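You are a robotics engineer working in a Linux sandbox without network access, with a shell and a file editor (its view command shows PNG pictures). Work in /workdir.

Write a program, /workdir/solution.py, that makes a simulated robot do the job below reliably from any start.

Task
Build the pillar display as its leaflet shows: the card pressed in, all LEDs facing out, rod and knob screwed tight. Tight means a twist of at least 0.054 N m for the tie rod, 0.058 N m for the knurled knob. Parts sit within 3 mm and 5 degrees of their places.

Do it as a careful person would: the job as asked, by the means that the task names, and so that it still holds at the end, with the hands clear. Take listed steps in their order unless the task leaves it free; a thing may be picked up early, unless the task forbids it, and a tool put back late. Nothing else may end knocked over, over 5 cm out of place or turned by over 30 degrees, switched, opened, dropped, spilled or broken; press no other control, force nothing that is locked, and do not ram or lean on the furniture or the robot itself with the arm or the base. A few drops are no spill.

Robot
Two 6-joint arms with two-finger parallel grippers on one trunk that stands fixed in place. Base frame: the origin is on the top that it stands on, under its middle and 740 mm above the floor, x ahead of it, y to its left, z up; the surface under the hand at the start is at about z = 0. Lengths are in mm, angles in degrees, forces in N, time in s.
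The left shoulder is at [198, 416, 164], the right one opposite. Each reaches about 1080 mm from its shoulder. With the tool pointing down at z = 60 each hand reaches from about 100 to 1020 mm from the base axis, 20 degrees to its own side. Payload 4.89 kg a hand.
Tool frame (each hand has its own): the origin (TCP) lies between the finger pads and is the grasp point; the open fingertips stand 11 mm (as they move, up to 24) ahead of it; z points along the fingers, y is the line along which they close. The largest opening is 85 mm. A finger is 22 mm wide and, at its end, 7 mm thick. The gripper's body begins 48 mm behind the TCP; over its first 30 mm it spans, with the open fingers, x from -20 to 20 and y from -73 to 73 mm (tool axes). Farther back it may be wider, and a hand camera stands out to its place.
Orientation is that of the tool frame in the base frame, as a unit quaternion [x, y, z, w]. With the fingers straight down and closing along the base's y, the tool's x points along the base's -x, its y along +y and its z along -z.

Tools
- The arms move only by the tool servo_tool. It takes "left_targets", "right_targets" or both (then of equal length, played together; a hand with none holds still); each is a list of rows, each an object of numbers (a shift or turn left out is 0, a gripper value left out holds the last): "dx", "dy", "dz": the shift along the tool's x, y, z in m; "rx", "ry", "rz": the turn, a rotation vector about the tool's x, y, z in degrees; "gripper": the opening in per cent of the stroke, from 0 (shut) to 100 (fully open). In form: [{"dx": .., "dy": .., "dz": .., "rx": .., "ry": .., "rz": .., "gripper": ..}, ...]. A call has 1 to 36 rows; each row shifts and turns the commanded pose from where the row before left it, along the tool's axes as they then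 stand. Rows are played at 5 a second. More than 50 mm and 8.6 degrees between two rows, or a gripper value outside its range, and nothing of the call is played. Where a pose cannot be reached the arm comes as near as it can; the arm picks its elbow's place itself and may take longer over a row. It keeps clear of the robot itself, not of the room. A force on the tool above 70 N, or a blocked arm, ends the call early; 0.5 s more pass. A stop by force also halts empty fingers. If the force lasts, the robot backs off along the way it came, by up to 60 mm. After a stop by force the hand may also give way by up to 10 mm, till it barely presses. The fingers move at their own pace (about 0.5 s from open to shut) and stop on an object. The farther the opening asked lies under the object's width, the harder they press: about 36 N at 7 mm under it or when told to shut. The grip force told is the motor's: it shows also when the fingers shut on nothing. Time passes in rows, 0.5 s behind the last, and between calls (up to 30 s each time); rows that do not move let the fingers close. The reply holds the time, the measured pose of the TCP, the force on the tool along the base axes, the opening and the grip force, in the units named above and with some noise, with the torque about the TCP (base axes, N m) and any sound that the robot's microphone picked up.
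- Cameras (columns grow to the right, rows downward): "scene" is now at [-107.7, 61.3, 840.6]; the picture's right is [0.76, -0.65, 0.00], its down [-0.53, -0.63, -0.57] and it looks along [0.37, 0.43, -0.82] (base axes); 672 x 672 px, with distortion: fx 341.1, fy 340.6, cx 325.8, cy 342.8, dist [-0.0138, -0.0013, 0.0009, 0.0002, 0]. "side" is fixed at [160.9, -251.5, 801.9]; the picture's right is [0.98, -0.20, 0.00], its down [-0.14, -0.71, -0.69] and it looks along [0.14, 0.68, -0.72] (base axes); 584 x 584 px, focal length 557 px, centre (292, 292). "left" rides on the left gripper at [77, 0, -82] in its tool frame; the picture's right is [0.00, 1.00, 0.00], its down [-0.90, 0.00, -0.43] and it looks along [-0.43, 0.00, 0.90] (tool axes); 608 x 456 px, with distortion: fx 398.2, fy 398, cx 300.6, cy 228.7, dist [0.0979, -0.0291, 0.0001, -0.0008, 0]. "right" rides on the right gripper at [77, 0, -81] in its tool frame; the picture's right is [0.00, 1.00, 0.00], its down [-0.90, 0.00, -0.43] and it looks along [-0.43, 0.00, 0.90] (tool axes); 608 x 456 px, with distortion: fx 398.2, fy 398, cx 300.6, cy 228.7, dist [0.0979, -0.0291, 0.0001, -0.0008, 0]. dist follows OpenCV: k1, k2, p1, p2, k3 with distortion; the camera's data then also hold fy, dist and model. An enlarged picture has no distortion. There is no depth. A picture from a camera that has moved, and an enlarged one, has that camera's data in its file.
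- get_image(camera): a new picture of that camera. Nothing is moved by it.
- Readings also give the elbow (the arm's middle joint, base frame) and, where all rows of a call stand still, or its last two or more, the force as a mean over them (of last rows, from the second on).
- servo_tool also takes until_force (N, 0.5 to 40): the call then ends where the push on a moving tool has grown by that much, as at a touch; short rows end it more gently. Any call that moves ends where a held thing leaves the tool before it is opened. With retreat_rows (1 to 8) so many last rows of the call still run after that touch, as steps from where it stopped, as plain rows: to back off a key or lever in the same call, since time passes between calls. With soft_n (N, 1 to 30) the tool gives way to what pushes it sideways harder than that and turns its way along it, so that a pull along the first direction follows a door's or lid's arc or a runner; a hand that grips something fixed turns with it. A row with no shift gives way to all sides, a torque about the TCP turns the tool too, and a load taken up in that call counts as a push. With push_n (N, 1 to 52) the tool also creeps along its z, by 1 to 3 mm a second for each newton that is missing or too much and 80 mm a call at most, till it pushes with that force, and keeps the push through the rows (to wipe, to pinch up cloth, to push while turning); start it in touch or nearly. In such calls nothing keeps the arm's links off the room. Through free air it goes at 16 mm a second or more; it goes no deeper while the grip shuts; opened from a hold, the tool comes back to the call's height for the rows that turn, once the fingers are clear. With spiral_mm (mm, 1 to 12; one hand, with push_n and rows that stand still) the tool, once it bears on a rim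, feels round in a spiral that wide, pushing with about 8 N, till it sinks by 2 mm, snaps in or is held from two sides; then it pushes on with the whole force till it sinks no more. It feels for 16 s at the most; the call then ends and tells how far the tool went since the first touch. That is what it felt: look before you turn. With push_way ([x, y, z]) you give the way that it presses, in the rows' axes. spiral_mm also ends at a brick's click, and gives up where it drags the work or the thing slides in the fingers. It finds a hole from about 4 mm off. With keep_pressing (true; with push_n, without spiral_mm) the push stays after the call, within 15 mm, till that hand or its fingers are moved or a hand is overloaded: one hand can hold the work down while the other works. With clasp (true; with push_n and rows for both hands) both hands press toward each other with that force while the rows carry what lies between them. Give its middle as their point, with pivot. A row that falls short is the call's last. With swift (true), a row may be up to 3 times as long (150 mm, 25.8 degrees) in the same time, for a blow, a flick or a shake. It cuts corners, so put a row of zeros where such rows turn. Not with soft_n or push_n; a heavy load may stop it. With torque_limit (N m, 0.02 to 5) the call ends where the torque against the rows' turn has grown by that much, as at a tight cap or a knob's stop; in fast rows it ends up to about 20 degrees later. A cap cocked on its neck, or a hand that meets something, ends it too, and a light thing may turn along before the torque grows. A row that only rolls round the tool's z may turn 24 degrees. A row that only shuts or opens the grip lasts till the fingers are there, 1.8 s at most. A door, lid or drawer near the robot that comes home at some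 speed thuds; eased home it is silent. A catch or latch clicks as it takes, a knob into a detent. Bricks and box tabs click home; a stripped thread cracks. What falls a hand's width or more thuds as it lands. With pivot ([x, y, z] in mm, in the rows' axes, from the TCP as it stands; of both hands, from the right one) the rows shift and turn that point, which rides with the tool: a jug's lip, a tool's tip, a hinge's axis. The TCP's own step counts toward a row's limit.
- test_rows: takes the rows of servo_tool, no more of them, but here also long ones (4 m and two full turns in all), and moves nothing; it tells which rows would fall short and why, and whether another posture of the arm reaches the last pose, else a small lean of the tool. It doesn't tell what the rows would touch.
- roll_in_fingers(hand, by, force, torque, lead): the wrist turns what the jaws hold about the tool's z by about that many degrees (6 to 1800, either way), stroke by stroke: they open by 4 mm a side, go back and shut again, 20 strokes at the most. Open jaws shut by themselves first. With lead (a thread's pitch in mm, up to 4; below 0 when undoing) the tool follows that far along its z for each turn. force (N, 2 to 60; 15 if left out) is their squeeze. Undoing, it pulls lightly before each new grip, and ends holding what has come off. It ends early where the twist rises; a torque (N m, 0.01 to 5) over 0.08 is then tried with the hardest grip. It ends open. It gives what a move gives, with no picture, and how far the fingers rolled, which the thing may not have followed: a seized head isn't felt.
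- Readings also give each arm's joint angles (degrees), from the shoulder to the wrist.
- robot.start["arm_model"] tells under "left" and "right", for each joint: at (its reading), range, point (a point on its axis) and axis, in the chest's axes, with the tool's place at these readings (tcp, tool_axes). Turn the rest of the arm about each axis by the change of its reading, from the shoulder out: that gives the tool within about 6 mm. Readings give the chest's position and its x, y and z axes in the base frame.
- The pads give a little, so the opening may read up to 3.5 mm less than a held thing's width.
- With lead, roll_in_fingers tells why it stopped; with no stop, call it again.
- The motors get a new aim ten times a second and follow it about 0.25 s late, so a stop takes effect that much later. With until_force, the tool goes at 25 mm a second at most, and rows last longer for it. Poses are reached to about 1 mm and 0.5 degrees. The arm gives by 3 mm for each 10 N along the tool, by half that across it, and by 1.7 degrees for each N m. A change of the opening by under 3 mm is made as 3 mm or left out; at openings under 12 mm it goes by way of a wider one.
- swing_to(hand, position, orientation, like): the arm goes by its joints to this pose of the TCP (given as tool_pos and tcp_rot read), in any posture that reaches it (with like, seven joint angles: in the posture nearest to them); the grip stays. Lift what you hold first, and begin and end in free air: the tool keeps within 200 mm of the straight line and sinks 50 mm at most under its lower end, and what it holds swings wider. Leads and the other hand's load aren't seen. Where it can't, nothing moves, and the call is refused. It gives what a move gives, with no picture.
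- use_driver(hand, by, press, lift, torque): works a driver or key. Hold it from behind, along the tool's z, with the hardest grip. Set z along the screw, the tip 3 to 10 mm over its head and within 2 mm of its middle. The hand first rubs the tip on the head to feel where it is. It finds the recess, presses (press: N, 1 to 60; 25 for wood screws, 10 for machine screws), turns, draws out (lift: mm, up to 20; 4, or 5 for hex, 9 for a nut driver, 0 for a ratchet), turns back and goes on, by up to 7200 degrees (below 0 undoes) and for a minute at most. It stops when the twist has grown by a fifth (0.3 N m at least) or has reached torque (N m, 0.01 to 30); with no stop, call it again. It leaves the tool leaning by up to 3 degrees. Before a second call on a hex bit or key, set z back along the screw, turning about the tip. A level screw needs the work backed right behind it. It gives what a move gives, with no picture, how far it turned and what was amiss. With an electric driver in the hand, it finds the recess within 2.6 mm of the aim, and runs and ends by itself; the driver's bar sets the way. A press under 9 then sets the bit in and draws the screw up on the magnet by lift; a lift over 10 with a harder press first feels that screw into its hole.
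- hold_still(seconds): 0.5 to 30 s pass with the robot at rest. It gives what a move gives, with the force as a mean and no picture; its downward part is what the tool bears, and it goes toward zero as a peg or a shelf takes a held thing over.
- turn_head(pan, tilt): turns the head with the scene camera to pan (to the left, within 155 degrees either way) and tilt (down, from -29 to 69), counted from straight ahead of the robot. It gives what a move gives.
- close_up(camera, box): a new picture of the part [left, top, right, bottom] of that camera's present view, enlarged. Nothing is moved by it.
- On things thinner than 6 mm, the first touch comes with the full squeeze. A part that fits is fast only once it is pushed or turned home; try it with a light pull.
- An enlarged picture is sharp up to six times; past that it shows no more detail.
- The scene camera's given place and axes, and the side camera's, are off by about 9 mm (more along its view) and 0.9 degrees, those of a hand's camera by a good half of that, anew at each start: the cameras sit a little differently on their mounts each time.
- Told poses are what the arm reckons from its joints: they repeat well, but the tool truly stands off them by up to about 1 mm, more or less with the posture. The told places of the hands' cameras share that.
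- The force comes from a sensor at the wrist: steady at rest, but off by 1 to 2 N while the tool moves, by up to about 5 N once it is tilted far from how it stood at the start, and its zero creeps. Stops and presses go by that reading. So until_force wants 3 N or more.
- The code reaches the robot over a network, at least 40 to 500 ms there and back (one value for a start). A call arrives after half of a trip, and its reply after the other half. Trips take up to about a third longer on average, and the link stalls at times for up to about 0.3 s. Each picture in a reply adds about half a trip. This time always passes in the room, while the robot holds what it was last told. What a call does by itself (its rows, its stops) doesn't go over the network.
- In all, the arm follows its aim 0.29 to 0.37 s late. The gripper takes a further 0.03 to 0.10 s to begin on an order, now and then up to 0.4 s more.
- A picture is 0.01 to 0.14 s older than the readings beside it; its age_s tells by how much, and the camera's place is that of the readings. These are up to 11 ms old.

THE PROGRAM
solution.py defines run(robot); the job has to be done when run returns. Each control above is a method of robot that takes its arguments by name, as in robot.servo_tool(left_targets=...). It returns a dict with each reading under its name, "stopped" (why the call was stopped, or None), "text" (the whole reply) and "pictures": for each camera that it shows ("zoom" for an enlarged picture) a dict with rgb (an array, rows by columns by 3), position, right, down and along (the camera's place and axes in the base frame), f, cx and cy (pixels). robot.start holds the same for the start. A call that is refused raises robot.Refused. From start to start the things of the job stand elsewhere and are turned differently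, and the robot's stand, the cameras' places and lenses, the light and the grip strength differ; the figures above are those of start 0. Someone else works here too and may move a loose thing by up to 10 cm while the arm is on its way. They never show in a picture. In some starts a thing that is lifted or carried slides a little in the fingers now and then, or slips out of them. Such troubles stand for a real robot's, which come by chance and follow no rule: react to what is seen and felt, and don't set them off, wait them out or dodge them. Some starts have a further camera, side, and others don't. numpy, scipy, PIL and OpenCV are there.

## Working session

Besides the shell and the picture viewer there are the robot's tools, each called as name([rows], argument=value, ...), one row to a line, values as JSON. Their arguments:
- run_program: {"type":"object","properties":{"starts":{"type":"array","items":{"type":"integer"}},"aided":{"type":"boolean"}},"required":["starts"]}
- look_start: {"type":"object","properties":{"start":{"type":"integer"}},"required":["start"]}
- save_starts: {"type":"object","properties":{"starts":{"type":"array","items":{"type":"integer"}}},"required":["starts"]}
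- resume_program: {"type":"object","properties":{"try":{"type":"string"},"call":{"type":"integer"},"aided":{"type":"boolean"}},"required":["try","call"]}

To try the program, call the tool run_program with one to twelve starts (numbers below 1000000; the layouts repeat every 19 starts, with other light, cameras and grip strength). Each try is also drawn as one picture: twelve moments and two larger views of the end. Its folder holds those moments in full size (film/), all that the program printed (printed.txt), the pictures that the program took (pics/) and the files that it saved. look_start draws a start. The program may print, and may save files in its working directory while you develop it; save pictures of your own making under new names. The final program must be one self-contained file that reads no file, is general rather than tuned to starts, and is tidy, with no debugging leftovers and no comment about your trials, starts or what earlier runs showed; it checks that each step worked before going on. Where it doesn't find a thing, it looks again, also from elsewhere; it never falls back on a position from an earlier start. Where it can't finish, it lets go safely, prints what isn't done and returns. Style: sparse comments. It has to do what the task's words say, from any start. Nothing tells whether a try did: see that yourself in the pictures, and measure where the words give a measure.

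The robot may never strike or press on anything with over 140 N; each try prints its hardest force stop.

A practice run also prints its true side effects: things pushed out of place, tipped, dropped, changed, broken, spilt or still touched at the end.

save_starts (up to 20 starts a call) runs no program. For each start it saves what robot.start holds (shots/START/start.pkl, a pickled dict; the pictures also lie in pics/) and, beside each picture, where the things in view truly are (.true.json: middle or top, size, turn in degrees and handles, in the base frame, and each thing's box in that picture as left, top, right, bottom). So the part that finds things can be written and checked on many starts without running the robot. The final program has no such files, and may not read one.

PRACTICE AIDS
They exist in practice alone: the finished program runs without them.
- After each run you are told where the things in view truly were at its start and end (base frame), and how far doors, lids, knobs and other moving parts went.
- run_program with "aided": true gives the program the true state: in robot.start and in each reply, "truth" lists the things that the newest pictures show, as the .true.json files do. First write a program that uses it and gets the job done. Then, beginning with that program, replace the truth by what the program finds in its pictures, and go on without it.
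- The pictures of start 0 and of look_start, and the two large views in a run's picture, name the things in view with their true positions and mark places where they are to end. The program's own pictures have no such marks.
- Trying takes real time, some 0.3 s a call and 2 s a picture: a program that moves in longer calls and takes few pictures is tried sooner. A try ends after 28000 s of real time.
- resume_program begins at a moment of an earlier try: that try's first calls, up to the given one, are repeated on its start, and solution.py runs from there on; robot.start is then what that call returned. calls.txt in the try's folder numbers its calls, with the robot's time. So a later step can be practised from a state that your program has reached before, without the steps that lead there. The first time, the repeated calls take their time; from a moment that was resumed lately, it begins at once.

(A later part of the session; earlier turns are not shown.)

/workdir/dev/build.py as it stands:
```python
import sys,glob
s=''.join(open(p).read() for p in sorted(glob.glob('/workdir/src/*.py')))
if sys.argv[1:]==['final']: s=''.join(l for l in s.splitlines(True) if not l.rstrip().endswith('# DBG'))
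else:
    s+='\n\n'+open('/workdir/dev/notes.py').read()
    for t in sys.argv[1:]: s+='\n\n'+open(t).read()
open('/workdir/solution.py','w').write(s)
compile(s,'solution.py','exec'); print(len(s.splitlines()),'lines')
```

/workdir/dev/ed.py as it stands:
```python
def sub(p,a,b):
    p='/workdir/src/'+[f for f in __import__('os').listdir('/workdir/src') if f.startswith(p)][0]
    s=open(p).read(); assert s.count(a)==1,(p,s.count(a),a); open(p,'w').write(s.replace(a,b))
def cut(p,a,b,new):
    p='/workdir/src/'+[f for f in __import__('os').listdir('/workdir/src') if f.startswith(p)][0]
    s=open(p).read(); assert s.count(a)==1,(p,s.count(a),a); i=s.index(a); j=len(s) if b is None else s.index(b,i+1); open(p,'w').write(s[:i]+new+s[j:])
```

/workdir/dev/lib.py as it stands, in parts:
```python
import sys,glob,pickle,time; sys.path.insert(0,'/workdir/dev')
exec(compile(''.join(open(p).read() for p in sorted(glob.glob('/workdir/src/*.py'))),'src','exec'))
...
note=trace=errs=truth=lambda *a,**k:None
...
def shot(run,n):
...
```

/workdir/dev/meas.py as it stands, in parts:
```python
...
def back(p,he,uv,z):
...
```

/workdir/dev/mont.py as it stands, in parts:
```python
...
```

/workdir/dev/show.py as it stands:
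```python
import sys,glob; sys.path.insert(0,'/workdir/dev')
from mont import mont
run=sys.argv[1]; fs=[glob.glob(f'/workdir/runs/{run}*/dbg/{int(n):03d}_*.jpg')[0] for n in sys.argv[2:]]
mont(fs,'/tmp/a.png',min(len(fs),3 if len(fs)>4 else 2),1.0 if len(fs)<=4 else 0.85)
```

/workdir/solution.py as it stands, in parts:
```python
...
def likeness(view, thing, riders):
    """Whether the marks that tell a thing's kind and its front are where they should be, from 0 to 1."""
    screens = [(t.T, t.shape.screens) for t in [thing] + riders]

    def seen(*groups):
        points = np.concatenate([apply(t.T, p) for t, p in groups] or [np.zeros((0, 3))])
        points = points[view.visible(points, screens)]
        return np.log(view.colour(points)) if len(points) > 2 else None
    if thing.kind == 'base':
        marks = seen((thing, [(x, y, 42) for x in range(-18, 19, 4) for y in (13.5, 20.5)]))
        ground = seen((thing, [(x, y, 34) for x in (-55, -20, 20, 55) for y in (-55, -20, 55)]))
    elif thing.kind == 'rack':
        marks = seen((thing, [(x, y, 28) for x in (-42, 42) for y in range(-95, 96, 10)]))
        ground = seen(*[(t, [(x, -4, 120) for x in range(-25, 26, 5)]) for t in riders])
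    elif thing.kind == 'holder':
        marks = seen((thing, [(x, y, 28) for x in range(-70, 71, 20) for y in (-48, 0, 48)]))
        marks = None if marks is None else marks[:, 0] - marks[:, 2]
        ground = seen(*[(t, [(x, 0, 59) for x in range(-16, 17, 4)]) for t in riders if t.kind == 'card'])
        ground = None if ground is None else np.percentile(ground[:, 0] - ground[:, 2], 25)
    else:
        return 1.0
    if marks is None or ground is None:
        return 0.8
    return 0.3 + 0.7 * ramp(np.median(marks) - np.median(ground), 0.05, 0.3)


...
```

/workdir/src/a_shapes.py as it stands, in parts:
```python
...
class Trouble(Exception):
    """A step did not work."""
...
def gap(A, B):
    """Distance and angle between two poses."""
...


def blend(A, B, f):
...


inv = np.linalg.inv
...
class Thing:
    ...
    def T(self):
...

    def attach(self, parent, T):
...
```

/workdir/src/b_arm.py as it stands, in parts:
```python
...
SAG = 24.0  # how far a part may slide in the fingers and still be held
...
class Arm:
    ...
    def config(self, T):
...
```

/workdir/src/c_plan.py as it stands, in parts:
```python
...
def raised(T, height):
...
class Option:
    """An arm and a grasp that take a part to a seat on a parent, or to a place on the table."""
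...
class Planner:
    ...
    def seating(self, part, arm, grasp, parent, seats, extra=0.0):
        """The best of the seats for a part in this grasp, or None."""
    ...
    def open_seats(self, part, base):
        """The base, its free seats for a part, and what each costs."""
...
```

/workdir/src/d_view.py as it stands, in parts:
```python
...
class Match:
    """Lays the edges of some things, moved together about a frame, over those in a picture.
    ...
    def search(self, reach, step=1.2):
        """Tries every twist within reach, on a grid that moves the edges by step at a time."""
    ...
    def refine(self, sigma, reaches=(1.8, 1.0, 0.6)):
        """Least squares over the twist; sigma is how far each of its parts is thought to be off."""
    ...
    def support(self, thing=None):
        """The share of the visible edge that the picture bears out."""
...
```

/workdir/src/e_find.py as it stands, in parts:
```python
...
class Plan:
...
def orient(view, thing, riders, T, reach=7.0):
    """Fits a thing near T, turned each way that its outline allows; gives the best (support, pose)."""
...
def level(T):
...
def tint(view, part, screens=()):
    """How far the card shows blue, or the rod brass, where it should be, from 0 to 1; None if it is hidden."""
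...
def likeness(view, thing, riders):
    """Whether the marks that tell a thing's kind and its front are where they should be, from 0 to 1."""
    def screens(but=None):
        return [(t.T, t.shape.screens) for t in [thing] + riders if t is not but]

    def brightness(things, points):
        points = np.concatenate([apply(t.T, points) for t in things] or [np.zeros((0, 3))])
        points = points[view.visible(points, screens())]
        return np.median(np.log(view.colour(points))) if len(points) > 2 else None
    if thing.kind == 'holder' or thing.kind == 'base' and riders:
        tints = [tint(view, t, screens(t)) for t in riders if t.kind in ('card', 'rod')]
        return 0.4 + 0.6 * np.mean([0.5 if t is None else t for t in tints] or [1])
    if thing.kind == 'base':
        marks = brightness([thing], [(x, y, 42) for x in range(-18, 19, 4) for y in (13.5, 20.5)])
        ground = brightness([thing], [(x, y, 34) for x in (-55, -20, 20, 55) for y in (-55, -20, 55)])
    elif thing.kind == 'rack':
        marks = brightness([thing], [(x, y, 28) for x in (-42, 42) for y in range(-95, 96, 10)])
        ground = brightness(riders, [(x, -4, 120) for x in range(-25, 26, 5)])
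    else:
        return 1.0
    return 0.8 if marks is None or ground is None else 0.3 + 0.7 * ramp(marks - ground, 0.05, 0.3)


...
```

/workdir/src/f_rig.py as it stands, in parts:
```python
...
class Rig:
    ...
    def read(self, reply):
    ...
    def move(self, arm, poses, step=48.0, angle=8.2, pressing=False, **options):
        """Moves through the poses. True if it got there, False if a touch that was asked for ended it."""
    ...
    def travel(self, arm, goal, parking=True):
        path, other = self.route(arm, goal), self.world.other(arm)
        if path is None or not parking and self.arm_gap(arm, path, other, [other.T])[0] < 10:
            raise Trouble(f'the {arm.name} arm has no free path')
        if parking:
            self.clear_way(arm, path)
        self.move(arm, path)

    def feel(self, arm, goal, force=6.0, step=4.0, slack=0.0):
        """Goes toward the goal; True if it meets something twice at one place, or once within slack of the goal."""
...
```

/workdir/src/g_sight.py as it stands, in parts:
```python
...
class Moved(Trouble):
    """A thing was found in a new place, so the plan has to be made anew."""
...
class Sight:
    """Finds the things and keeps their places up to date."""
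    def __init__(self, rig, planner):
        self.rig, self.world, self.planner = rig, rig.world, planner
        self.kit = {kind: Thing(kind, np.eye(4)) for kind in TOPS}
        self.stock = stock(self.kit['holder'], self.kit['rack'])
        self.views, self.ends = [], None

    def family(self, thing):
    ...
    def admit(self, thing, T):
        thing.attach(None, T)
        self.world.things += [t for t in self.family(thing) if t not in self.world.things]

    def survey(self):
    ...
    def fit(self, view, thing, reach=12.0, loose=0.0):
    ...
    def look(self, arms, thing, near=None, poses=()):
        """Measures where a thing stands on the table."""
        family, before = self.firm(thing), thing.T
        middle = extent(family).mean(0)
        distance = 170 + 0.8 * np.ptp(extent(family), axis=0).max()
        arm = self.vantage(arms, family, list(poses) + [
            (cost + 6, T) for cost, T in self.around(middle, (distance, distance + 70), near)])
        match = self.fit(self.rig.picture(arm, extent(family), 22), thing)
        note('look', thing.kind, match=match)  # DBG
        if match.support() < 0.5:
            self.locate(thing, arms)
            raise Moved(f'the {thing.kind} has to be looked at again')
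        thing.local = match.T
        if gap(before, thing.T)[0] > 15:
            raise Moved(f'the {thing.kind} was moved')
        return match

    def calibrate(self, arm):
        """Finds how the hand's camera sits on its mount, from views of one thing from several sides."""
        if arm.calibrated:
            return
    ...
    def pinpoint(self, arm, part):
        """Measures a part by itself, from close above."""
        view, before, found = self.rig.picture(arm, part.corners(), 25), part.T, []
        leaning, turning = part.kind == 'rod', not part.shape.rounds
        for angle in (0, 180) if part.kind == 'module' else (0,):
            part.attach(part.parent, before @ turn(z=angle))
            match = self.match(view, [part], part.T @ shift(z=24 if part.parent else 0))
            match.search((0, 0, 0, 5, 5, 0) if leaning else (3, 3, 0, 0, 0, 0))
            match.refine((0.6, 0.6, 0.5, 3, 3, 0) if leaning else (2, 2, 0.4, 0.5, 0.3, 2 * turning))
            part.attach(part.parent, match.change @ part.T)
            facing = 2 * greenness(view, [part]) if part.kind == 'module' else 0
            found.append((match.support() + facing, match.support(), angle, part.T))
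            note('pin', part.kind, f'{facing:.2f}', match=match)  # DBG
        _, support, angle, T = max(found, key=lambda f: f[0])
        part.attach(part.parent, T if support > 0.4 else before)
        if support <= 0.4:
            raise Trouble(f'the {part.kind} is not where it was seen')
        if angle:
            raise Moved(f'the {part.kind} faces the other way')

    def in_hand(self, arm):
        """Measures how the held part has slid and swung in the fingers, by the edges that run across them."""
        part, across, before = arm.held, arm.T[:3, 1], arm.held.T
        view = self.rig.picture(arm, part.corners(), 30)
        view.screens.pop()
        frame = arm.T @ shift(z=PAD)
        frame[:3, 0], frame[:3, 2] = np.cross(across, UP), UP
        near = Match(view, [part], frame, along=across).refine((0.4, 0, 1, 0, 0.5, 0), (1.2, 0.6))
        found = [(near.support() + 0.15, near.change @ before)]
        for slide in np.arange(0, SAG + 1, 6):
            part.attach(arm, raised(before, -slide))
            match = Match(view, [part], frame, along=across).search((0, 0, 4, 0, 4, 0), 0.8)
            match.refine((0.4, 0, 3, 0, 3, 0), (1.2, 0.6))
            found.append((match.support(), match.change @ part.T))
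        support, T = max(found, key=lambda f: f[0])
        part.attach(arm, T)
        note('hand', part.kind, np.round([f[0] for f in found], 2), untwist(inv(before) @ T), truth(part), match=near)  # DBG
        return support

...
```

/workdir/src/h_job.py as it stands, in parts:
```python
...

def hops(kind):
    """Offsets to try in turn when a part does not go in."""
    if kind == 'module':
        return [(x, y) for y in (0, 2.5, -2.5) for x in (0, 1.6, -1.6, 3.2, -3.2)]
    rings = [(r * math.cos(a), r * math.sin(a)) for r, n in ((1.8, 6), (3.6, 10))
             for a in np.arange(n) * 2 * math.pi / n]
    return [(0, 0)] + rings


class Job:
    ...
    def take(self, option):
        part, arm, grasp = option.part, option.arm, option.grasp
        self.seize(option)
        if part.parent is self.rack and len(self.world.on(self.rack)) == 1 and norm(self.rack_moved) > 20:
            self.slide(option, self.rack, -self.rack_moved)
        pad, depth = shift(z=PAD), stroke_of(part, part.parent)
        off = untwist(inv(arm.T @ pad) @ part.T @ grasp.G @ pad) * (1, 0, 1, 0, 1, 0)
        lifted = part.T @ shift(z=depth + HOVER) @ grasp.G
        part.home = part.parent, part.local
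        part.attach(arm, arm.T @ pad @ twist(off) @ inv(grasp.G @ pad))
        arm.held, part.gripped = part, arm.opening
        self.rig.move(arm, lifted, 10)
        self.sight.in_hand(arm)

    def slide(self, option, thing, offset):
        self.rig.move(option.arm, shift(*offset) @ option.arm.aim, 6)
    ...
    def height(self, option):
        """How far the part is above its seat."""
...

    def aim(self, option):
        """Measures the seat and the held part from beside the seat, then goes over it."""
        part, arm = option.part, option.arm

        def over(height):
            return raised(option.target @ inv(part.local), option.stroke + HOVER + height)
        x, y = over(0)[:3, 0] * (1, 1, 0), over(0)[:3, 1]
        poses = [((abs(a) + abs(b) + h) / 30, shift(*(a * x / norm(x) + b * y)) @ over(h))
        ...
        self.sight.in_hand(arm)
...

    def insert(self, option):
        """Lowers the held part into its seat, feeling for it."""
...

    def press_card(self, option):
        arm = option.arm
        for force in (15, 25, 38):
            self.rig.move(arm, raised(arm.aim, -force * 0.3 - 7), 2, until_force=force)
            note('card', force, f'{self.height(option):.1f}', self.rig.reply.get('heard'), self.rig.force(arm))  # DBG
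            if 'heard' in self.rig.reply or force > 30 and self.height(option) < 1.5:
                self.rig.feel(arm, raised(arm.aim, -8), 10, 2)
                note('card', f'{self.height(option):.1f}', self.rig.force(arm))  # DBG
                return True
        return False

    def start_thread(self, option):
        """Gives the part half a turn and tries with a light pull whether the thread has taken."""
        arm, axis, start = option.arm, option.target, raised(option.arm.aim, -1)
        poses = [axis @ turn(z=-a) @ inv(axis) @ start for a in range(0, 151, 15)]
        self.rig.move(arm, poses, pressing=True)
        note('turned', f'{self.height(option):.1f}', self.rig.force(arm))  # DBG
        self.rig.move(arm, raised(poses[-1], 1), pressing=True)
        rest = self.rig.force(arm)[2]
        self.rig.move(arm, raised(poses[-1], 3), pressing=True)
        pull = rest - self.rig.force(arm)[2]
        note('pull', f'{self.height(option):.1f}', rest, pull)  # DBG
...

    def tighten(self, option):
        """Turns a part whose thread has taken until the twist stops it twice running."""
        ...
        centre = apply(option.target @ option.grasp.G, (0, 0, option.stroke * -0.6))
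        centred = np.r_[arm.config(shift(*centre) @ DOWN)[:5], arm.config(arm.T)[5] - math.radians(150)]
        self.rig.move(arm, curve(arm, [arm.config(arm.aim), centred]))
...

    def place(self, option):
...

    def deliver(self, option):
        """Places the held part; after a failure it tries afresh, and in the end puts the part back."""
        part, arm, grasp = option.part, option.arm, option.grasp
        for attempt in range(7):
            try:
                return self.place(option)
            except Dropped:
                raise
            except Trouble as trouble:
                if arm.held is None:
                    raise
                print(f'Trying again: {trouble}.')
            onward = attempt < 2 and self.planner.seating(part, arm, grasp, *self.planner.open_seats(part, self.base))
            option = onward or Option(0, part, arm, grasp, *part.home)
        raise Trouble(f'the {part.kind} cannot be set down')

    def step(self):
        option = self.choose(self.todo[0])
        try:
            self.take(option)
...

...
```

```bash
cd /workdir && cat > /tmp/e1.py <<'E'
import sys; sys.path.insert(0,'/workdir/dev')
from ed import *
sub('e',"""    if thing.kind == 'holder' or thing.kind == 'base' and riders:
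        tints = [tint(view, t, screens(t)) for t in riders if t.kind in ('card', 'rod')]
""","""    if thing.kind == 'holder':
        tints = [tint(view, t, screens(t)) for t in riders if t.kind != 'post']
""")
sub('g',"""        thing.attach(None, T)
""","""        thing.attach(None, T)
        self.unchecked.add(thing)
""")
sub('g',"self.views, self.ends = [], None","self.views, self.ends, self.unchecked = [], None, set()")
sub('g',"""        thing.local = match.T
        if gap(before, thing.T)[0] > 15:
            raise Moved(f'the {thing.kind} was moved')
        return match
""","""        thing.local = match.T
        if thing in self.unchecked:
            self.unchecked.remove(thing)
            thing.local = orient(match.view, thing, self.family(thing)[1:], level(thing.T), 2.0)[1]
            thing.local = self.fit(match.view, thing, 3.0).T
        if gap(before, thing.T)[0] > 15 or gap(before, thing.T)[1] > 15:
            raise Moved(f'the {thing.kind} stands otherwise than it was thought to')
""")
sub('g',"""        part.attach(part.parent, T if support > 0.4 else before)
        if support <= 0.4:
            raise Trouble(f'the {part.kind} is not where it was seen')
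""","""        part.attach(part.parent, T)
        note('tint', tint(view, part)) if part.kind in ('card', 'rod') else 0  # DBG
        if support < 0.4 or part.kind in ('card', 'rod') and tint(view, part) == 0:
            part.attach(part.parent, before)
            raise Trouble(f'the {part.kind} is not where it was seen')
""")
cut('g',"        for slide in np.arange(0, SAG","        support, T = max(found","""        for slide, swing in itertools.product(np.arange(0, SAG + 1, 6), (0, 4)):
            part.attach(arm, raised(before, -slide))
            match = Match(view, [part], frame, along=across).search((0, 0, 4, 0, swing, 0), 0.8)
            match.refine((0.4, 0, 3, 0, 0.4 + 0.7 * swing, 0), (1.2, 0.6))
            found.append((match.support() - 0.03 * swing, match.change @ part.T))
""")
sub('f',"""        self.move(arm, path)

    def feel""","""        last = [arm.aim] + path
        self.move(arm, path[:-2] + [blend(a, b, f) for a, b in list(zip(last, path))[-2:] for f in (0.34, 0.67, 1)]
                  if goal[2, 3] < 300 else path)

    def feel""")
sub('h',"arm.config(arm.T)[5] - math.radians(150)]","arm.config(arm.T)[5]]")
cut('h',"    def press_card(self","    def start_thread",'''    def press_card(self, option):
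        """Presses until the slot snaps; hard only if the card is down in the slot's mouth."""
        arm = option.arm
        for force in (15, 25, 38) if self.height(option) < 5.5 else (15,):
            self.rig.move(arm, raised(arm.aim, -force * 0.3 - 7), 2, until_force=force)
            note('card', force, f'{self.height(option):.1f}', self.rig.reply.get('heard'), self.rig.force(arm))  # DBG
            if 'heard' in self.rig.reply or self.height(option) < 1.5 and self.resists(arm, arm.aim):
                self.rig.feel(arm, raised(arm.aim, -8), 10, 2)
                note('card', f'{self.height(option):.1f}', self.rig.force(arm))  # DBG
                return True
        return False

    def resists(self, arm, T):
        """Whether the held part resists a light pull from the tool pose T."""
        self.rig.move(arm, T, pressing=True)
        rest = self.rig.force(arm)[2]
        self.rig.move(arm, raised(T, 2), pressing=True)
        note('pull', rest, rest - self.rig.force(arm)[2])  # DBG
        return rest - self.rig.force(arm)[2] > 1.5

''')
cut('h',"        self.rig.move(arm, raised(poses[-1], 1), pressing=True)","    def tighten",'''        taken = self.resists(arm, raised(poses[-1], 1))
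        self.rig.move(arm, raised(poses[-1], 0.8) if taken else [raised(T, 3) for T in poses[::-1]])
        return taken

''')
sub('h',"""        self.sight.in_hand(arm)
        self.rig.travel(arm, over(0))
""","""        self.check_grasp(option)
        self.rig.travel(arm, over(0))
""")
sub('h',"""    def aim(self, option):
""",'''    def check_grasp(self, option):
        self.sight.in_hand(option.arm)
        slid = (inv(option.part.local) - option.grasp.G)[2, 3]
        if option.parent is self.base and slid > (7 if option.part.shape.height < 100 else 14):
            raise Slid(f'the {option.part.kind} slid {slid:.0f} mm in the fingers')

    def aim(self, option):
''')
sub('h',"""        self.rig.move(arm, lifted, 10)
        self.sight.in_hand(arm)
""","""        self.rig.move(arm, lifted, 10)
""")
cut('h',"    def deliver(self","    def step(self",'''    def deliver(self, option):
        """Places the held part; after a failure it tries afresh, and in the end puts the part back."""
        part, arm, grasp = option.part, option.arm, option.grasp
        for attempt in range(7):
            try:
                if attempt == 0:
                    self.check_grasp(option)
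                return self.place(option)
            except Trouble as trouble:
                if arm.held is None or isinstance(trouble, Dropped):
                    raise
                print(f'Trying again: {trouble}.')
                note('trouble', trouble)  # DBG
                onward = attempt < 2 and option.parent is self.base and not isinstance(trouble, Slid)
            onward = onward and self.planner.seating(part, arm, grasp, *self.planner.open_seats(part, self.base))
            option = onward or Option(0, part, arm, grasp, *part.home)
        raise Trouble(f'the {part.kind} cannot be set down')

''')
sub('h',"def hops(kind):",'''class Slid(Trouble):
    """The held part has slid so far that it has to be taken anew."""


def hops(kind):''')
E
python3 /tmp/e1.py; cat > /tmp/t5.py <<'E'
import sys; sys.path.insert(0,'/workdir/dev')
import lib
from lib import *
import glob,re
lib.note=lambda *a,**k:print(*a[1:4])
for f in sorted(glob.glob('/workdir/runs/02[79]*/dbg/*_pin_[cr]*.pkl')):
    run=f.split('/')[3]; n=int(f.split('/')[-1][:3]); v,th,ch,d=shot(run,n)
    if ch[0].kind!='cap': print(run[-3:],n,ch[0].kind,tint(v,ch[0]),end='; ')
print()
def test(run,n,up=0):
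    v,th,ch,d=shot(run,n); part=ch[0]; arm=v.arm; arm.held=part; part.attach(arm,raised(part.T,up))
    class R:
        def picture(s,*a): v.screens.append(0); return v
    s=Sight.__new__(Sight); s.rig=R(); print(run[-3:],n,end=' '); s.in_hand(arm)
test('029_start9',16,16); test('029_start9',18,16); test('029_start9',18,0)
for n in (14,18,22,39,44,49,54,58,62): test('027_start8',n,0); test('027_start8',n,11)
for r,n in (('029_start0',24),('029_start0',26),('029_start12',10),('029_start12',12)): test(r,n,0); test(r,n,14)
E
python3 /tmp/t5.py
```

```text
rt8 12 card 1.0; rt8 16 rod 1.0; rt9 15 card 1.0; rt0 23 card 1.0; rt0 29 rod 1.0; t12 9 card 1.0; t12 15 rod 1.0; t15 16 card 0.0; t15 18 card 0.0; t15 20 card 0.0; t15 22 card 0.0; t15 24 card 0.0; t15 26 card 0.0; rt9 15 card 1.0; rt9 21 rod 1.0; 
rt9 16 card [0.42 0.27 0.15 0.21 0.38 0.62 0.5  0.67 0.55 0.45 0.24] [  0.68  -0.01 -15.81   0.    -0.02   0.  ]
rt9 18 card [0.32 0.17 0.13 0.19 0.38 0.53 0.48 0.46 0.42 0.23 0.34] [ -0.06   0.07 -15.92   0.    -0.01  -0.  ]
rt9 18 card [0.65 0.5  0.45 0.46 0.5  0.08 0.3  0.1  0.28 0.1  0.08] [ 0.01  0.   -0.    0.   -0.01 -0.  ]
rt8 14 card [0.71 0.56 0.44 0.13 0.15 0.13 0.01 0.21 0.09 0.22 0.1 ] [-0.09 -0.    0.24  0.   -0.09 -0.  ]
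rt8 14 card [0.3  0.23 0.03 0.56 0.44 0.56 0.44 0.13 0.15 0.13 0.01] [ -0.01   0.03 -10.73   0.    -0.08  -0.  ]
rt8 18 rod [0.87 0.72 0.6  0.45 0.45 0.38 0.41 0.17 0.29 0.25 0.26] [-0.43  0.43 -0.03  0.21  0.21  0.  ]
rt8 18 rod [0.47 0.54 0.56 0.72 0.55 0.72 0.6  0.45 0.4  0.37 0.41] [ -0.36   0.38 -10.91   0.22   0.22   0.  ]
rt8 22 post [ 1.05  0.9   0.78  0.44  0.38  0.12  0.21  0.17  0.01  0.   -0.12] [ 0.23 -0.    0.06 -0.   -0.11 -0.  ]
rt8 22 post [0.18 0.26 0.34 0.91 0.79 0.9  0.78 0.44 0.36 0.12 0.21] [  0.27   0.03 -10.87  -0.    -0.09  -0.  ]
rt8 39 module [ 0.52  0.38  0.26  0.06  0.11  0.1   0.14  0.06  0.14  0.04 -0.05] [-1.02 -0.   -0.6   0.    0.43 -0.  ]
rt8 39 module [0.24 0.09 0.05 0.29 0.17 0.38 0.26 0.13 0.11 0.1  0.11] [ -1.12  -0.03 -11.64   0.     0.41  -0.  ]
rt8 44 module [ 0.56  0.41  0.29  0.4   0.11  0.    0.05  0.03  0.08  0.07 -0.01] [-0.28 -0.   -0.02 -0.    0.22  0.  ]
rt8 44 module [0.28 0.12 0.17 0.42 0.14 0.45 0.33 0.23 0.08 0.   0.01] [ -0.27   0.06 -11.02  -0.     0.21   0.  ]
rt8 49 module [0.52 0.38 0.22 0.16 0.17 0.13 0.04 0.16 0.04 0.15 0.03] [-0.91  0.   -0.28  0.    0.43  0.  ]
rt8 49 module [0.32 0.13 0.18 0.13 0.27 0.38 0.22 0.13 0.01 0.13 0.04] [ -0.9    0.03 -11.29   0.     0.43   0.  ]
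rt8 54 module [0.59 0.44 0.26 0.1  0.14 0.13 0.17 0.1  0.11 0.15 0.07] [-0.85  0.    0.36  0.    0.21 -0.  ]
rt8 54 module [0.32 0.13 0.01 0.48 0.3  0.44 0.26 0.13 0.07 0.06 0.2 ] [ -0.81  -0.01 -10.59   0.     0.2   -0.  ]
rt8 58 cap [0.94 0.79 0.67 0.36 0.67 0.44 0.35 0.43 0.34 0.16 0.21] [ 0.    0.16  0.15  0.11 -0.   -0.  ]
rt8 58 cap [0.2  0.21 0.08 0.81 0.69 0.79 0.67 0.36 0.35 0.44 0.34] [ -0.     0.25 -10.84   0.1   -0.    -0.  ]
rt8 62 knob [0.6  0.46 0.53 0.41 0.58 0.29 0.17 0.29 0.15 0.06 0.19] [ 0.51 -0.   -0.59 -0.   -0.8   0.  ]
rt8 62 knob [0.2  0.06 0.17 0.38 0.58 0.44 0.56 0.02 0.56 0.3  0.15] [  0.54  -0.03 -11.69   0.01   2.95  -0.  ]
rt0 24 card [0.82 0.67 0.55 0.54 0.42 0.25 0.21 0.17 0.3  0.25 0.3 ] [-0.02  0.    0.09  0.   -0.02  0.  ]
rt0 24 card [0.57 0.42 0.38 0.31 0.19 0.67 0.55 0.69 0.57 0.54 0.42] [ -0.01  -0.07 -13.95   0.    -0.01   0.  ]
rt0 26 card [0.82 0.67 0.55 0.54 0.42 0.17 0.38 0.25 0.21 0.25 0.21] [-0.02 -0.    0.02  0.    0.02  0.  ]
rt0 26 card [0.48 0.33 0.3  0.44 0.26 0.69 0.57 0.64 0.52 0.08 0.19] [  0.     0.02 -13.96   0.     0.01   0.  ]
t12 10 card [ 0.71  0.56  0.44  0.2   0.48  0.27  0.15  0.14  0.02  0.11 -0.01] [-0.09  0.   -0.06  0.   -0.01 -0.  ]
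t12 10 card [0.36 0.21 0.09 0.23 0.26 0.56 0.44 0.6  0.48 0.27 0.15] [ -0.07   0.15 -14.07   0.    -0.03  -0.  ]
t12 12 card [ 0.84  0.69  0.57  0.33  0.41  0.13 -0.05  0.14  0.09  0.22  0.1 ] [-0.03  0.   -0.03 -0.   -0.02 -0.  ]
t12 12 card [0.36 0.21 0.17 0.23 0.26 0.69 0.57 0.67 0.55 0.13 0.01] [ -0.07   0.06 -14.02  -0.    -0.02  -0.  ]
```

```bash
cd /workdir && python3 - <<'E'
import sys; sys.path.insert(0,'/workdir/dev')
from ed import *
sub('g',"itertools.product(np.arange(0, SAG + 1, 6), (0, 4)):","itertools.product(np.arange(0, SAG + 1, 6), (0, 4) if part.shape.height > 50 else (0,)):")
sub('g',"np.round([f[0] for f in found], 2)","f'{found[0][0]:.2f} {support:.2f}'")
E
python3 dev/build.py; cat > dev/chk.py <<'E'
import sys,glob,re
for d in sorted(glob.glob(f'/workdir/runs/{sys.argv[1]}*')):
    print('==',d.split('/')[-1])
    L=open(d+'/log.txt').read().splitlines()
    for l in L:
        w=l.split(); k=w[1]; nums=lambda s:[float(x) for x in re.findall(r'-?\d+\.?\d*',s)]
        B=re.findall(r'\[([^\]]*)\]',l); s=re.search(r' s=([\d.]+)',l); s=float(s.group(1)) if s else 1
        T=re.search(r'TRUE \[([^\]]*)\] tilt (\d+)',l); bad=T and (max(map(abs,nums(T.group(1))))>2.0 or int(T.group(2))>3)
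        show= k in('trouble','dropped','room','lost','found') and not (k=='room' and '[0. 0.] [0. 0.]' in l) or k=='roll' and 'None 900' not in l \
          or k=='survey' and min(nums(l)[-5:])<0.86 or k=='eye' and float(w[-1])>0.3 or k=='look' and s<0.6 or k=='seated' and (s<0.5 or bad) \
          or k=='hand' and (bad or abs(nums(B[0])[2])>1.5) or k=='over' and '(0, 0)' not in l or k=='card' and len(w)>6 and ' 15 ' not in l or k=='leaflet' and 'None' in l \
          or k=='choose' and 'right' in l or k=='pull' and float(w[-1])<3
        if show: print(re.sub(r' +',' ',l)[:150].replace('the twist at the wrist rose to the torque asked for','twist'))
    print('locates',sum(' locate ' in l for l in L),'end',L[-1][:40])
E
```

```text
1756 lines
```

run_program(starts=[9,0,15,12], aided=true)

```text
start 9: the program ran to its end; ended at 1049 s after 349 calls; force stops 0; side effects: none; picture: runs/030_start9/film.png
truly, at the start (base frame, mm): pillar base middle [384.0, 127.0, 21.0], turned 53.0 degrees; corner post middle [345.0, 440.0, 75.0], turned -106.0 degrees; corner post middle [330.0, 387.0, 75.0], turned -106.0 degrees; corner post middle [407.0, 423.0, 75.0], turned -106.0 degrees; corner post middle [392.0, 370.0, 75.0], turned -106.0 degrees; narrow led module middle [322.0, -73.0, 64.0], turned -92.0 degrees; narrow led module middle [376.0, -75.0, 64.0], turned -92.0 degrees; narrow led module middle [430.0, -77.0, 64.0], turned -92.0 degrees; narrow led module middle [484.0, -78.0, 64.0], turned -92.0 degrees; pillar cap middle [213.0, -157.0, 13.0], turned -178.0 degrees; player card middle [377.0, 317.0, 34.0], turned -106.0 degrees; tie rod middle [312.0, 337.0, 83.0], turned -106.0 degrees; knurled knob middle [217.0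, 0.0, 9.0], turned -54.0 degrees; post holder middle [361.0, 379.0, 14.0], turned -106.0 degrees; pillar leaflet middle [624.0, 140.0, 133.0], turned -90.0 degrees; module holder middle [403.0, -76.0, 14.0], turned -92.0 degrees
truly, at the end (base frame, mm): pillar base middle [384.0, 127.0, 21.0], turned 53.0 degrees; corner post middle [331.0, 120.0, 85.0], turned 143.0 degrees; corner post middle [391.0, 74.0, 85.0], turned -126.0 degrees; corner post middle [377.0, 180.0, 85.0], turned -128.0 degrees; corner post middle [436.0, 134.0, 85.0], turned -127.0 degrees; narrow led module middle [361.0, 96.0, 94.0], turned -37.0 degrees; narrow led module middle [406.0, 157.0, 94.0], turned 143.0 degrees; narrow led module middle [414.0, 105.0, 94.0], turned 53.0 degrees; narrow led module middle [354.0, 150.0, 94.0], turned -127.0 degrees; pillar cap middle [384.0, 127.0, 161.0], turned -127.0 degrees; tie rod middle [383.0, 127.0, 105.0], turned 55.0 degrees; knurled knob middle [383.0, 127.0, 183.0], turned -74.0 degrees; pillar leaflet middle [624.0, 140.0, 133.0], turned -90.0 degrees; module holder middle [403.0, -76.0, 14.0], turned -92.0 degrees; post holder middle [361.0, 379.0, 14.0], turned -106.0 degrees
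Trying again: the rod left the fingers.
Trying again: the cap left the fingers.
The pillar display is built.

start 0: the program ran to its end; ended at 270 s after 101 calls; force stops 0; side effects: none; picture: runs/030_start0/film.png
truly, at the start (base frame, mm): pillar base middle [269.0, 458.0, 21.0], turned 47.0 degrees; corner post middle [273.0, 703.0, 75.0], turned -74.0 degrees; corner post middle [288.0, 650.0, 75.0], turned -74.0 degrees; corner post middle [335.0, 721.0, 75.0], turned -74.0 degrees; corner post middle [350.0, 668.0, 75.0], turned -74.0 degrees; narrow led module middle [289.0, 300.0, 64.0], turned -90.0 degrees; narrow led module middle [343.0, 300.0, 64.0], turned -90.0 degrees; narrow led module middle [397.0, 300.0, 64.0], turned -90.0 degrees; narrow led module middle [451.0, 300.0, 64.0], turned -90.0 degrees; pillar cap middle [218.0, 150.0, 13.0], turned -179.0 degrees; player card middle [365.0, 615.0, 34.0], turned -74.0 degrees; tie rod middle [300.0, 598.0, 83.0], turned -74.0 degrees; knurled knob middle [321.0, 165.0, 9.0], turned -33.0 degrees; carrying handle middle [471.0, -70.0, 26.0], turned -90.0 degrees; side lock middle [409.0, -38.0, 16.0], turned -90.0 degrees; lock holder middle [435.0, -70.0, 7.0], turned -90.0 degrees
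truly, at the end (base frame, mm): pillar base middle [290.0, 458.0, 21.0], turned 47.0 degrees; corner post middle [273.0, 703.0, 75.0], turned -74.0 degrees; corner post middle [288.0, 650.0, 75.0], turned -74.0 degrees; corner post middle [335.0, 721.0, 75.0], turned -74.0 degrees; corner post middle [350.0, 668.0, 75.0], turned -74.0 degrees; narrow led module middle [289.0, 300.0, 64.0], turned -90.0 degrees; narrow led module middle [343.0, 300.0, 64.0], turned -90.0 degrees; narrow led module middle [397.0, 300.0, 64.0], turned -90.0 degrees; narrow led module middle [451.0, 300.0, 64.0], turned -90.0 degrees; pillar cap middle [218.0, 150.0, 13.0], turned -179.0 degrees; player card middle [278.0, 470.0, 65.0], turned 47.0 degrees; tie rod middle [300.0, 600.0, 83.0], turned -74.0 degrees; knurled knob middle [321.0, 165.0, 9.0], turned -33.0 degrees; post holder middle [319.0, 659.0, 14.0], turned -74.0 degrees; module holder middle [370.0, 300.0, 14.0], turned -90.0 degrees; pillar leaflet middle [613.0, 476.0, 133.0], turned -89.0 degrees
Trying again: no arm can bring the rod to the base.
Trying again: no arm can bring the rod to the base.
Trying again: no arm can bring the rod to the base.
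Trying again: no arm can bring the rod to the base.
Trying again: no arm can bring the rod to the base.
Stopped: no arm can bring the rod to the base. Not done: tie rod, corner post, corner post, corner post, corner post, LED module, LED module, LED module, LED module, cap, knob

start 15: the program ran to its end; ended at 1009 s after 352 calls; force stops 1, the hardest at 70 N; side effects: none; picture: runs/030_start15/film.png
truly, at the start (base frame, mm): pillar base middle [246.0, 572.0, 21.0], turned -99.0 degrees; corner post middle [366.0, 701.0, 75.0], turned -72.0 degrees; corner post middle [383.0, 648.0, 75.0], turned -72.0 degrees; corner post middle [427.0, 721.0, 75.0], turned -72.0 degrees; corner post middle [444.0, 668.0, 75.0], turned -72.0 degrees; narrow led module middle [206.0, 362.0, 64.0], turned -76.0 degrees; narrow led module middle [259.0, 376.0, 64.0], turned -76.0 degrees; narrow led module middle [311.0, 389.0, 64.0], turned -76.0 degrees; narrow led module middle [364.0, 402.0, 64.0], turned -76.0 degrees; pillar cap middle [408.0, 227.0, 13.0], turned -96.0 degrees; player card middle [461.0, 616.0, 34.0], turned -72.0 degrees; tie rod middle [397.0, 597.0, 83.0], turned -72.0 degrees; knurled knob middle [471.0, 500.0, 9.0], turned -40.0 degrees; side lock middle [409.0, -38.0, 16.0], turned -90.0 degrees; magnet foot middle [312.0, -14.0, 18.0], turned -90.0 degrees; carrying handle middle [471.0, -70.0, 26.0], turned -90.0 degrees
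truly, at the end (base frame, mm): pillar base middle [257.0, 585.0, 21.0], turned -95.0 degrees; corner post middle [298.0, 618.0, 85.0], turned -6.0 degrees; corner post middle [291.0, 544.0, 85.0], turned -6.0 degrees; corner post middle [223.0, 626.0, 85.0], turned 175.0 degrees; corner post middle [216.0, 551.0, 85.0], turned -95.0 degrees; narrow led module middle [260.0, 622.0, 94.0], turned 174.0 degrees; narrow led module middle [295.0, 581.0, 94.0], turned 85.0 degrees; narrow led module middle [254.0, 547.0, 94.0], turned -6.0 degrees; narrow led module middle [220.0, 588.0, 94.0], turned -96.0 degrees; pillar cap middle [257.0, 585.0, 161.0], turned -6.0 degrees; player card middle [274.0, 583.0, 65.0], turned -95.0 degrees; tie rod middle [257.0, 585.0, 105.0], turned -44.0 degrees; knurled knob middle [257.0, 585.0, 183.0], turned -24.0 degrees; post holder middle [413.0, 658.0, 14.0], turned -72.0 degrees; module holder middle [290.0, 389.0, 14.0], turned -76.0 degrees; carrying handle middle [471.0, -70.0, 26.0], turned -90.0 degrees
Trying again: the left arm was stopped: stopped in row 4 (left hand): the force on the tool passed its limit at 70 N (the readings are from after the stop); the commanded pose is now the measured one.
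Trying again: the left arm was stopped: stopped in row 4 (left hand): the held thing left the tool; the commanded pose is now the measured one.
Trying again: the base stands otherwise than it was thought to.
Trying again: the module left the fingers.
The pillar display is built.

start 12: the program ran to its end; ended at 1029 s after 323 calls; force stops 0; side effects: none; picture: runs/030_start12/film.png
truly, at the start (base frame, mm): pillar base middle [404.0, 484.0, 21.0], turned 161.0 degrees; corner post middle [322.0, 741.0, 75.0], turned -85.0 degrees; corner post middle [326.0, 686.0, 75.0], turned -85.0 degrees; corner post middle [386.0, 746.0, 75.0], turned -85.0 degrees; corner post middle [390.0, 692.0, 75.0], turned -85.0 degrees; narrow led module middle [256.0, 305.0, 64.0], turned -94.0 degrees; narrow led module middle [309.0, 301.0, 64.0], turned -94.0 degrees; narrow led module middle [363.0, 298.0, 64.0], turned -94.0 degrees; narrow led module middle [417.0, 294.0, 64.0], turned -94.0 degrees; pillar cap middle [558.0, 236.0, 13.0], turned -104.0 degrees; player card middle [395.0, 637.0, 34.0], turned -85.0 degrees; tie rod middle [328.0, 633.0, 83.0], turned -85.0 degrees; knurled knob middle [227.0, 392.0, 9.0], turned -148.0 degrees; module holder middle [336.0, 300.0, 14.0], turned -94.0 degrees; pillar leaflet middle [625.0, 555.0, 133.0], turned -90.0 degrees; magnet foot middle [312.0, -14.0, 18.0], turned -90.0 degrees
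truly, at the end (base frame, mm): pillar base middle [404.0, 484.0, 21.0], turned 161.0 degrees; corner post middle [381.0, 532.0, 85.0], turned -18.0 degrees; corner post middle [452.0, 507.0, 85.0], turned -19.0 degrees; corner post middle [428.0, 437.0, 85.0], turned -109.0 degrees; corner post middle [357.0, 461.0, 85.0], turned -108.0 degrees; narrow led module middle [416.0, 520.0, 94.0], turned 161.0 degrees; narrow led module middle [441.0, 472.0, 94.0], turned 72.0 degrees; narrow led module middle [393.0, 449.0, 94.0], turned -19.0 degrees; narrow led module middle [369.0, 496.0, 94.0], turned -109.0 degrees; pillar cap middle [405.0, 484.0, 161.0], turned -19.0 degrees; player card middle [399.0, 468.0, 65.0], turned 160.0 degrees; tie rod middle [404.0, 484.0, 105.0], turned -103.0 degrees; knurled knob middle [404.0, 484.0, 183.0], turned -59.0 degrees; pillar leaflet middle [625.0, 555.0, 133.0], turned -90.0 degrees; module holder middle [337.0, 300.0, 14.0], turned -94.0 degrees; post holder middle [358.0, 689.0, 14.0], turned -85.0 degrees
The pillar display is built.
```

```bash
cd /workdir; python3 dev/chk.py 030; grep -B4 -A6 dropped runs/030_start9/log.txt | cut -c1-170; grep -B3 -A3 "passed its limit" runs/030_start15/trace.txt | cut -c1-200
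```

```text
== 030_start0
52 survey 10 [ 730. 1060. -910.] base 0.52 holder 0.50 rack 0.73 cap 1.24 knob 1.16
189 room [0. 0.] [29.52 5.37]
270 trouble no arm can bring the rod to the base
270 trouble no arm can bring the rod to the base
270 trouble no arm can bring the rod to the base
270 trouble no arm can bring the rod to the base
270 trouble no arm can bring the rod to the base
locates 12 end 270 room [0. 0.] [0. 0.]
== 030_start12
142 over card (1.8, 0.0) [ 0.14 -0.31 9.17 0.02 0.05 0.43]
357 roll twist 192.0 [405.3 484.6 144.8] None -0.1575251697896699
369 roll twist 1.0 [405.3 484.6 144.8] None -0.18398074335545525
619 hand module 0.28 0.41 [-1.32 0.01 -4.12 -0. 0.64 0. ] TRUE [-0.5 0.8 0.7] tilt 2 n=28 s=0.12 [-0.12 0. -0.22 0. -0.14 0. ] #56
787 look knob n=135 s=0.59 [-8.75 9.07 0. 0. 0. 0. ] #78
1013 roll twist 170.0 [404.3 484. 200.1] None -1.7660973870794363
1025 roll twist 0.0 [404.4 484.1 200.3] None -1.8335538867710184
locates 0 end 1029 seated knob TRUE [-0.4  1.8  1.3] t
== 030_start15
84 room [58.42 13.69] [23.15 19.07]
130 trouble the left arm was stopped: stopped in row 4 (left hand): the force on the tool passed its limit at 70 N (the readings are from after the st
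131 trouble the left arm was stopped: stopped in row 4 (left hand): the held thing left the tool; the commanded pose is now the measured one
141 room [0. 0.] [23.12 19.11]
151 trouble the base stands otherwise than it was thought to
197 card -1.1 [-0.1 0.5 1. ]
397 roll twist 201.0 [256.9 584.2 143.6] None 0.22874631819146518
408 roll twist 0.0 [256.8 584.1 143.6] None 0.16399247650995594
566 dropped module [268.93 383.64 52.55]
568 trouble the module left the fingers
730 hand module 0.54 0.54 [ 1.04 -0. 0.25 -0. -0.32 -0. ] TRUE [-0.2 0.9 -2.4] tilt 1 n=24 s=0.39 [-0.45 0. 0.19 0. 0.32 0. ] #83
976 roll twist 57.0 [256.9 584.7 198.2] None 0.7702494761949926
995 roll twist 179.0 [257. 584.8 197.9] None -1.3951339421348141
1006 roll twist 0.0 [257. 584.8 198.2] None -1.397132770428179
locates 0 end 1009 seated knob TRUE [-0.2 -0.6  2. ] t
== 030_start9
51 survey 10 [ 740. 700. -1260.] base 1.18 holder 1.15 rack 1.34 cap 0.00 knob 1.18
200 dropped rod [312.94 335.51 59.63]
202 trouble the rod left the fingers
222 hand rod 0.60 0.60 [-0.64 0.67 0.25 0.29 0.29 -0.02] TRUE [-6. 6.2 -0.4] tilt 8 n=27 s=0.45 [ 0.16 0. 0.25 0. -0.41 0. ] #24
229 hand rod 0.70 0.70 [-0.41 0.41 0.03 0.17 0.18 -0. ] TRUE [-5.9 5.6 -2.5] tilt 7 n=27 s=0.55 [ 0.11 0. 0.03 0. -0.25 0. ] #26
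405 roll twist 294.0 [383.6 126.8 143.9] None -1.6833082822266048
417 roll twist 0.0 [383.8 127.2 143.8] None -1.7547682313533883
527 hand post 0.67 0.92 [ 0. 0.07 -4.22 -0.01 0. -0. ] TRUE [-0.8 -0.1 -0.5] tilt 0 n=48 s=0.52 [ 0.07 0. -0.27 0. 0.57 0. ] #44
612 over module (1.6, 0) [ -0.49 0.22 121.94 -0.14 0.1 0.03]
674 seated module TRUE [ 0.3 -0.2 0.9] tilt 0 n=64 s=0.44 [ 0.36 0.76 1.07 0.22 0.03 -1.03] #65
747 hand module 0.33 0.45 [-0.13 -0.01 -4.74 -0. 0.16 -0. ] TRUE [-1.6 0.6 -1.8] tilt 1 n=24 s=0.18 [0.04 0. 0.32 0. 0.09 0. ] #78
758 over module (1.6, 0) [ 0.19 -0.37 126.45 0.15 -0.02 0.08]
795 dropped cap [ 212.82 -157.41 32.46]
797 trouble the cap left the fingers
838 look knob n=134 s=0.51 [-4.44 -1.41 0. 0. 0. 0. ] #88
937 roll None 890.0 [383. 126.3 203.3] None -2.6675429544190155
1033 roll twist 226.0 [383.2 126.4 199.9] None 0.48198856473082713
1045 roll twist 0.0 [383.1 126.5 200.1] None 0.45491264062510933
locates 6 end 1048 seated knob TRUE [-0.2  1.1  1.4] t
185 look holder n=82 s=0.95 [-0.59 -0.06  0.05  0.    0.    0.09] #20
190 pin rod 0.00 n=162 s=0.84 [ 0.51 -0.4   0.35  2.18 -1.59  0.  ] #21
190 tint 1.0
198 seize rod False 12.0 [0.06 0.37 0.69 0.27 0.14 0.1 ] [ 0.13 -0.22  0.83]
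200 dropped rod [312.94 335.51  59.63]
202 trouble the rod left the fingers
202 choose rod left 0.6 [ 0.  0. 26.]
207 look holder n=83 s=0.95 [ 0.21  0.01 -0.02  0.    0.    0.02] #22
212 pin rod 0.00 n=162 s=0.43 [ 0.23  0.14  0.06  2.39 -0.79  0.  ] #23
212 tint 1.0
220 seize rod False 11.5 [ 0.64 -0.12  0.58 -0.    0.01 -0.05] [0.03 0.11 0.55]
--
783 look cap n=140 s=0.86 [ 1.73 -6.99  0.03  0.    0.    0.02] #80
783 orient cap 0 0.86 0.00 0.86
787 pin cap 0.00 n=134 s=0.82 [-0.21 -0.27  0.22  0.03  0.01 -0.01] #81
794 seize cap False 34.0 [-0.43 -0.53  0.34  0.01 -0.13  0.16] [0.37 0.4  0.83]
795 dropped cap [ 212.82 -157.41   32.46]
797 trouble the cap left the fingers
797 choose cap left 0.1 [  0.   0. 148.]
802 look cap n=142 s=0.86 [0.95 0.34 0.03 0.   0.   0.8 ] #82
806 pin cap 0.00 n=133 s=0.81 [-0.36 -0.41  0.07 -0.04 -0.03  0.02] #83
811 seize cap False 34.0 [ 0.26 -0.33  0.11  0.13  0.13  0.06] [0.27 0.47 0.44]
813 hand cap 0.90 0.90 [ 0.    0.01  0.27 -0.06 -0.    0.  ] TRUE [ 0.7  1.1 -0.1] tilt 0 n=68 s=0.75 [-0.04  0.    0.27  0.   -0.06  0.  ] #84
125.5 l 5 {} [262.6 570.7  69. ] 27.5 [0.6, 0.4, 0.1]   
127.3 l 5 {'until_force': 6.0} [262.6 570.8  59.8] 27.5 [0.3, 0.7, 0.9]   
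128.4 l 1 {} [262.4 570.6  59.9] 8.8 [-0.8, -0.5, 1.4]   
129.6 l 7 {} [266.7 573.1  58.8] 8.8 [3.1, 1.5, -2.5] stopped in row 4 (left hand): the force on the tool passed its limit at 70 N (the readings are from after the   
131.4 l 27 {} [266.7 573.6 191.9] 0.0 [0.3, 0.0, -0.4] stopped in row 4 (left hand): the held thing left the tool; the commanded pose is now the measured one  
136.6 l 21 {} [350.8 406.4 268.3] 0.0 [0.7, 0.9, 0.2]   
141.2 l 17 {} [416.5 661.7 234.8] 0.0 [0.6, 0.5, 0.6]   
```

```bash
cd /workdir && sed -n '/^212 pin rod/,/^405/p' runs/030_start9/log.txt | cut -c1-150; python3 dev/show.py 030_start9 23 24 26; grep -n "seize base" runs/030_start0/log.txt; awk '$2>203 && $2<216' runs/030_start0/calls.txt; awk '$1>203 && $1<216' runs/030_start0/trace.txt
```

```text
212 pin rod 0.00 n=162 s=0.43 [ 0.23  0.14  0.06  2.39 -0.79  0.  ] #23
212 tint 1.0
220 seize rod False 11.5 [ 0.64 -0.12  0.58 -0.    0.01 -0.05] [0.03 0.11 0.55]
222 hand rod 0.60 0.60 [-0.64  0.67  0.25  0.29  0.29 -0.02] TRUE [-6.   6.2 -0.4] tilt 8 n=27 s=0.45 [ 0.16  0.    0.25  0.   -0.41  0.  ] #24
229 look base n=278 s=0.83 [-0.24 -0.01 -0.39  0.    0.    0.06] #25
229 hand rod 0.70 0.70 [-0.41  0.41  0.03  0.17  0.18 -0.  ] TRUE [-5.9  5.6 -2.5] tilt 7 n=27 s=0.55 [ 0.11  0.    0.03  0.   -0.25  0.  ] #26
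235 over rod (0, 0) [-0.34 -1.21 12.59 -0.16 -0.01  0.13]
238 touch rod True [-0.46 -0.45  8.79 -0.06 -0.06  0.13] [-0.7  0.   1.2]
243 turned 8.9 [0.   0.45 3.21]
246 pull 0.67 4.3100000000000005
318 roll None 900.0 [383.7 126.5 148.1] None 0.2909802347052394
378 roll None 900.0 [383.4 126.3 145. ] None 0.290879599022225
405 roll the twist at the wrist rose to the torque asked for 294.0 [383.6 126.8 143.9] None -1.6833082822266048
35:209 seize base False 8.8 [ 0.37 -0.14 -0.04  0.12 -0.1   0.06] [-1.35  0.17  1.54]
67 203.7 s servo_tool
68 203.9 s close_up
69 206.1 s servo_tool
70 207.8 s servo_tool
71 209.1 s servo_tool
72 211.5 s servo_tool
73 213.2 s servo_tool
74 215.2 s servo_tool
203.7 l 10 {} [258.4 470.9  94. ] 27.2 [-0.1, -0.2, 1.4]   
206.1 l 5 {} [258.7 471.8  69.9] 27.2 [-0.6, -0.3, 1.4]   
207.8 l 4 {'until_force': 6.0} [258.7 472.   62.2] 27.2 [-0.5, -0.3, 1.0]   
209.1 l 1 {} [258.5 472.2  62.2] 8.8 [-1.6, 0.2, 1.7]   
211.5 l 7 {} [284.7 476.5  60.5] 9.2 [-12.7, 0.4, 1.9]   
213.2 l 1 {} [284.8 476.5  60.5] 16.8 [-0.5, -0.3, 0.7]   
215.2 l 5 {} [287.8 476.7  93.4] 16.8 [-0.6, -0.3, 0.9]   
```

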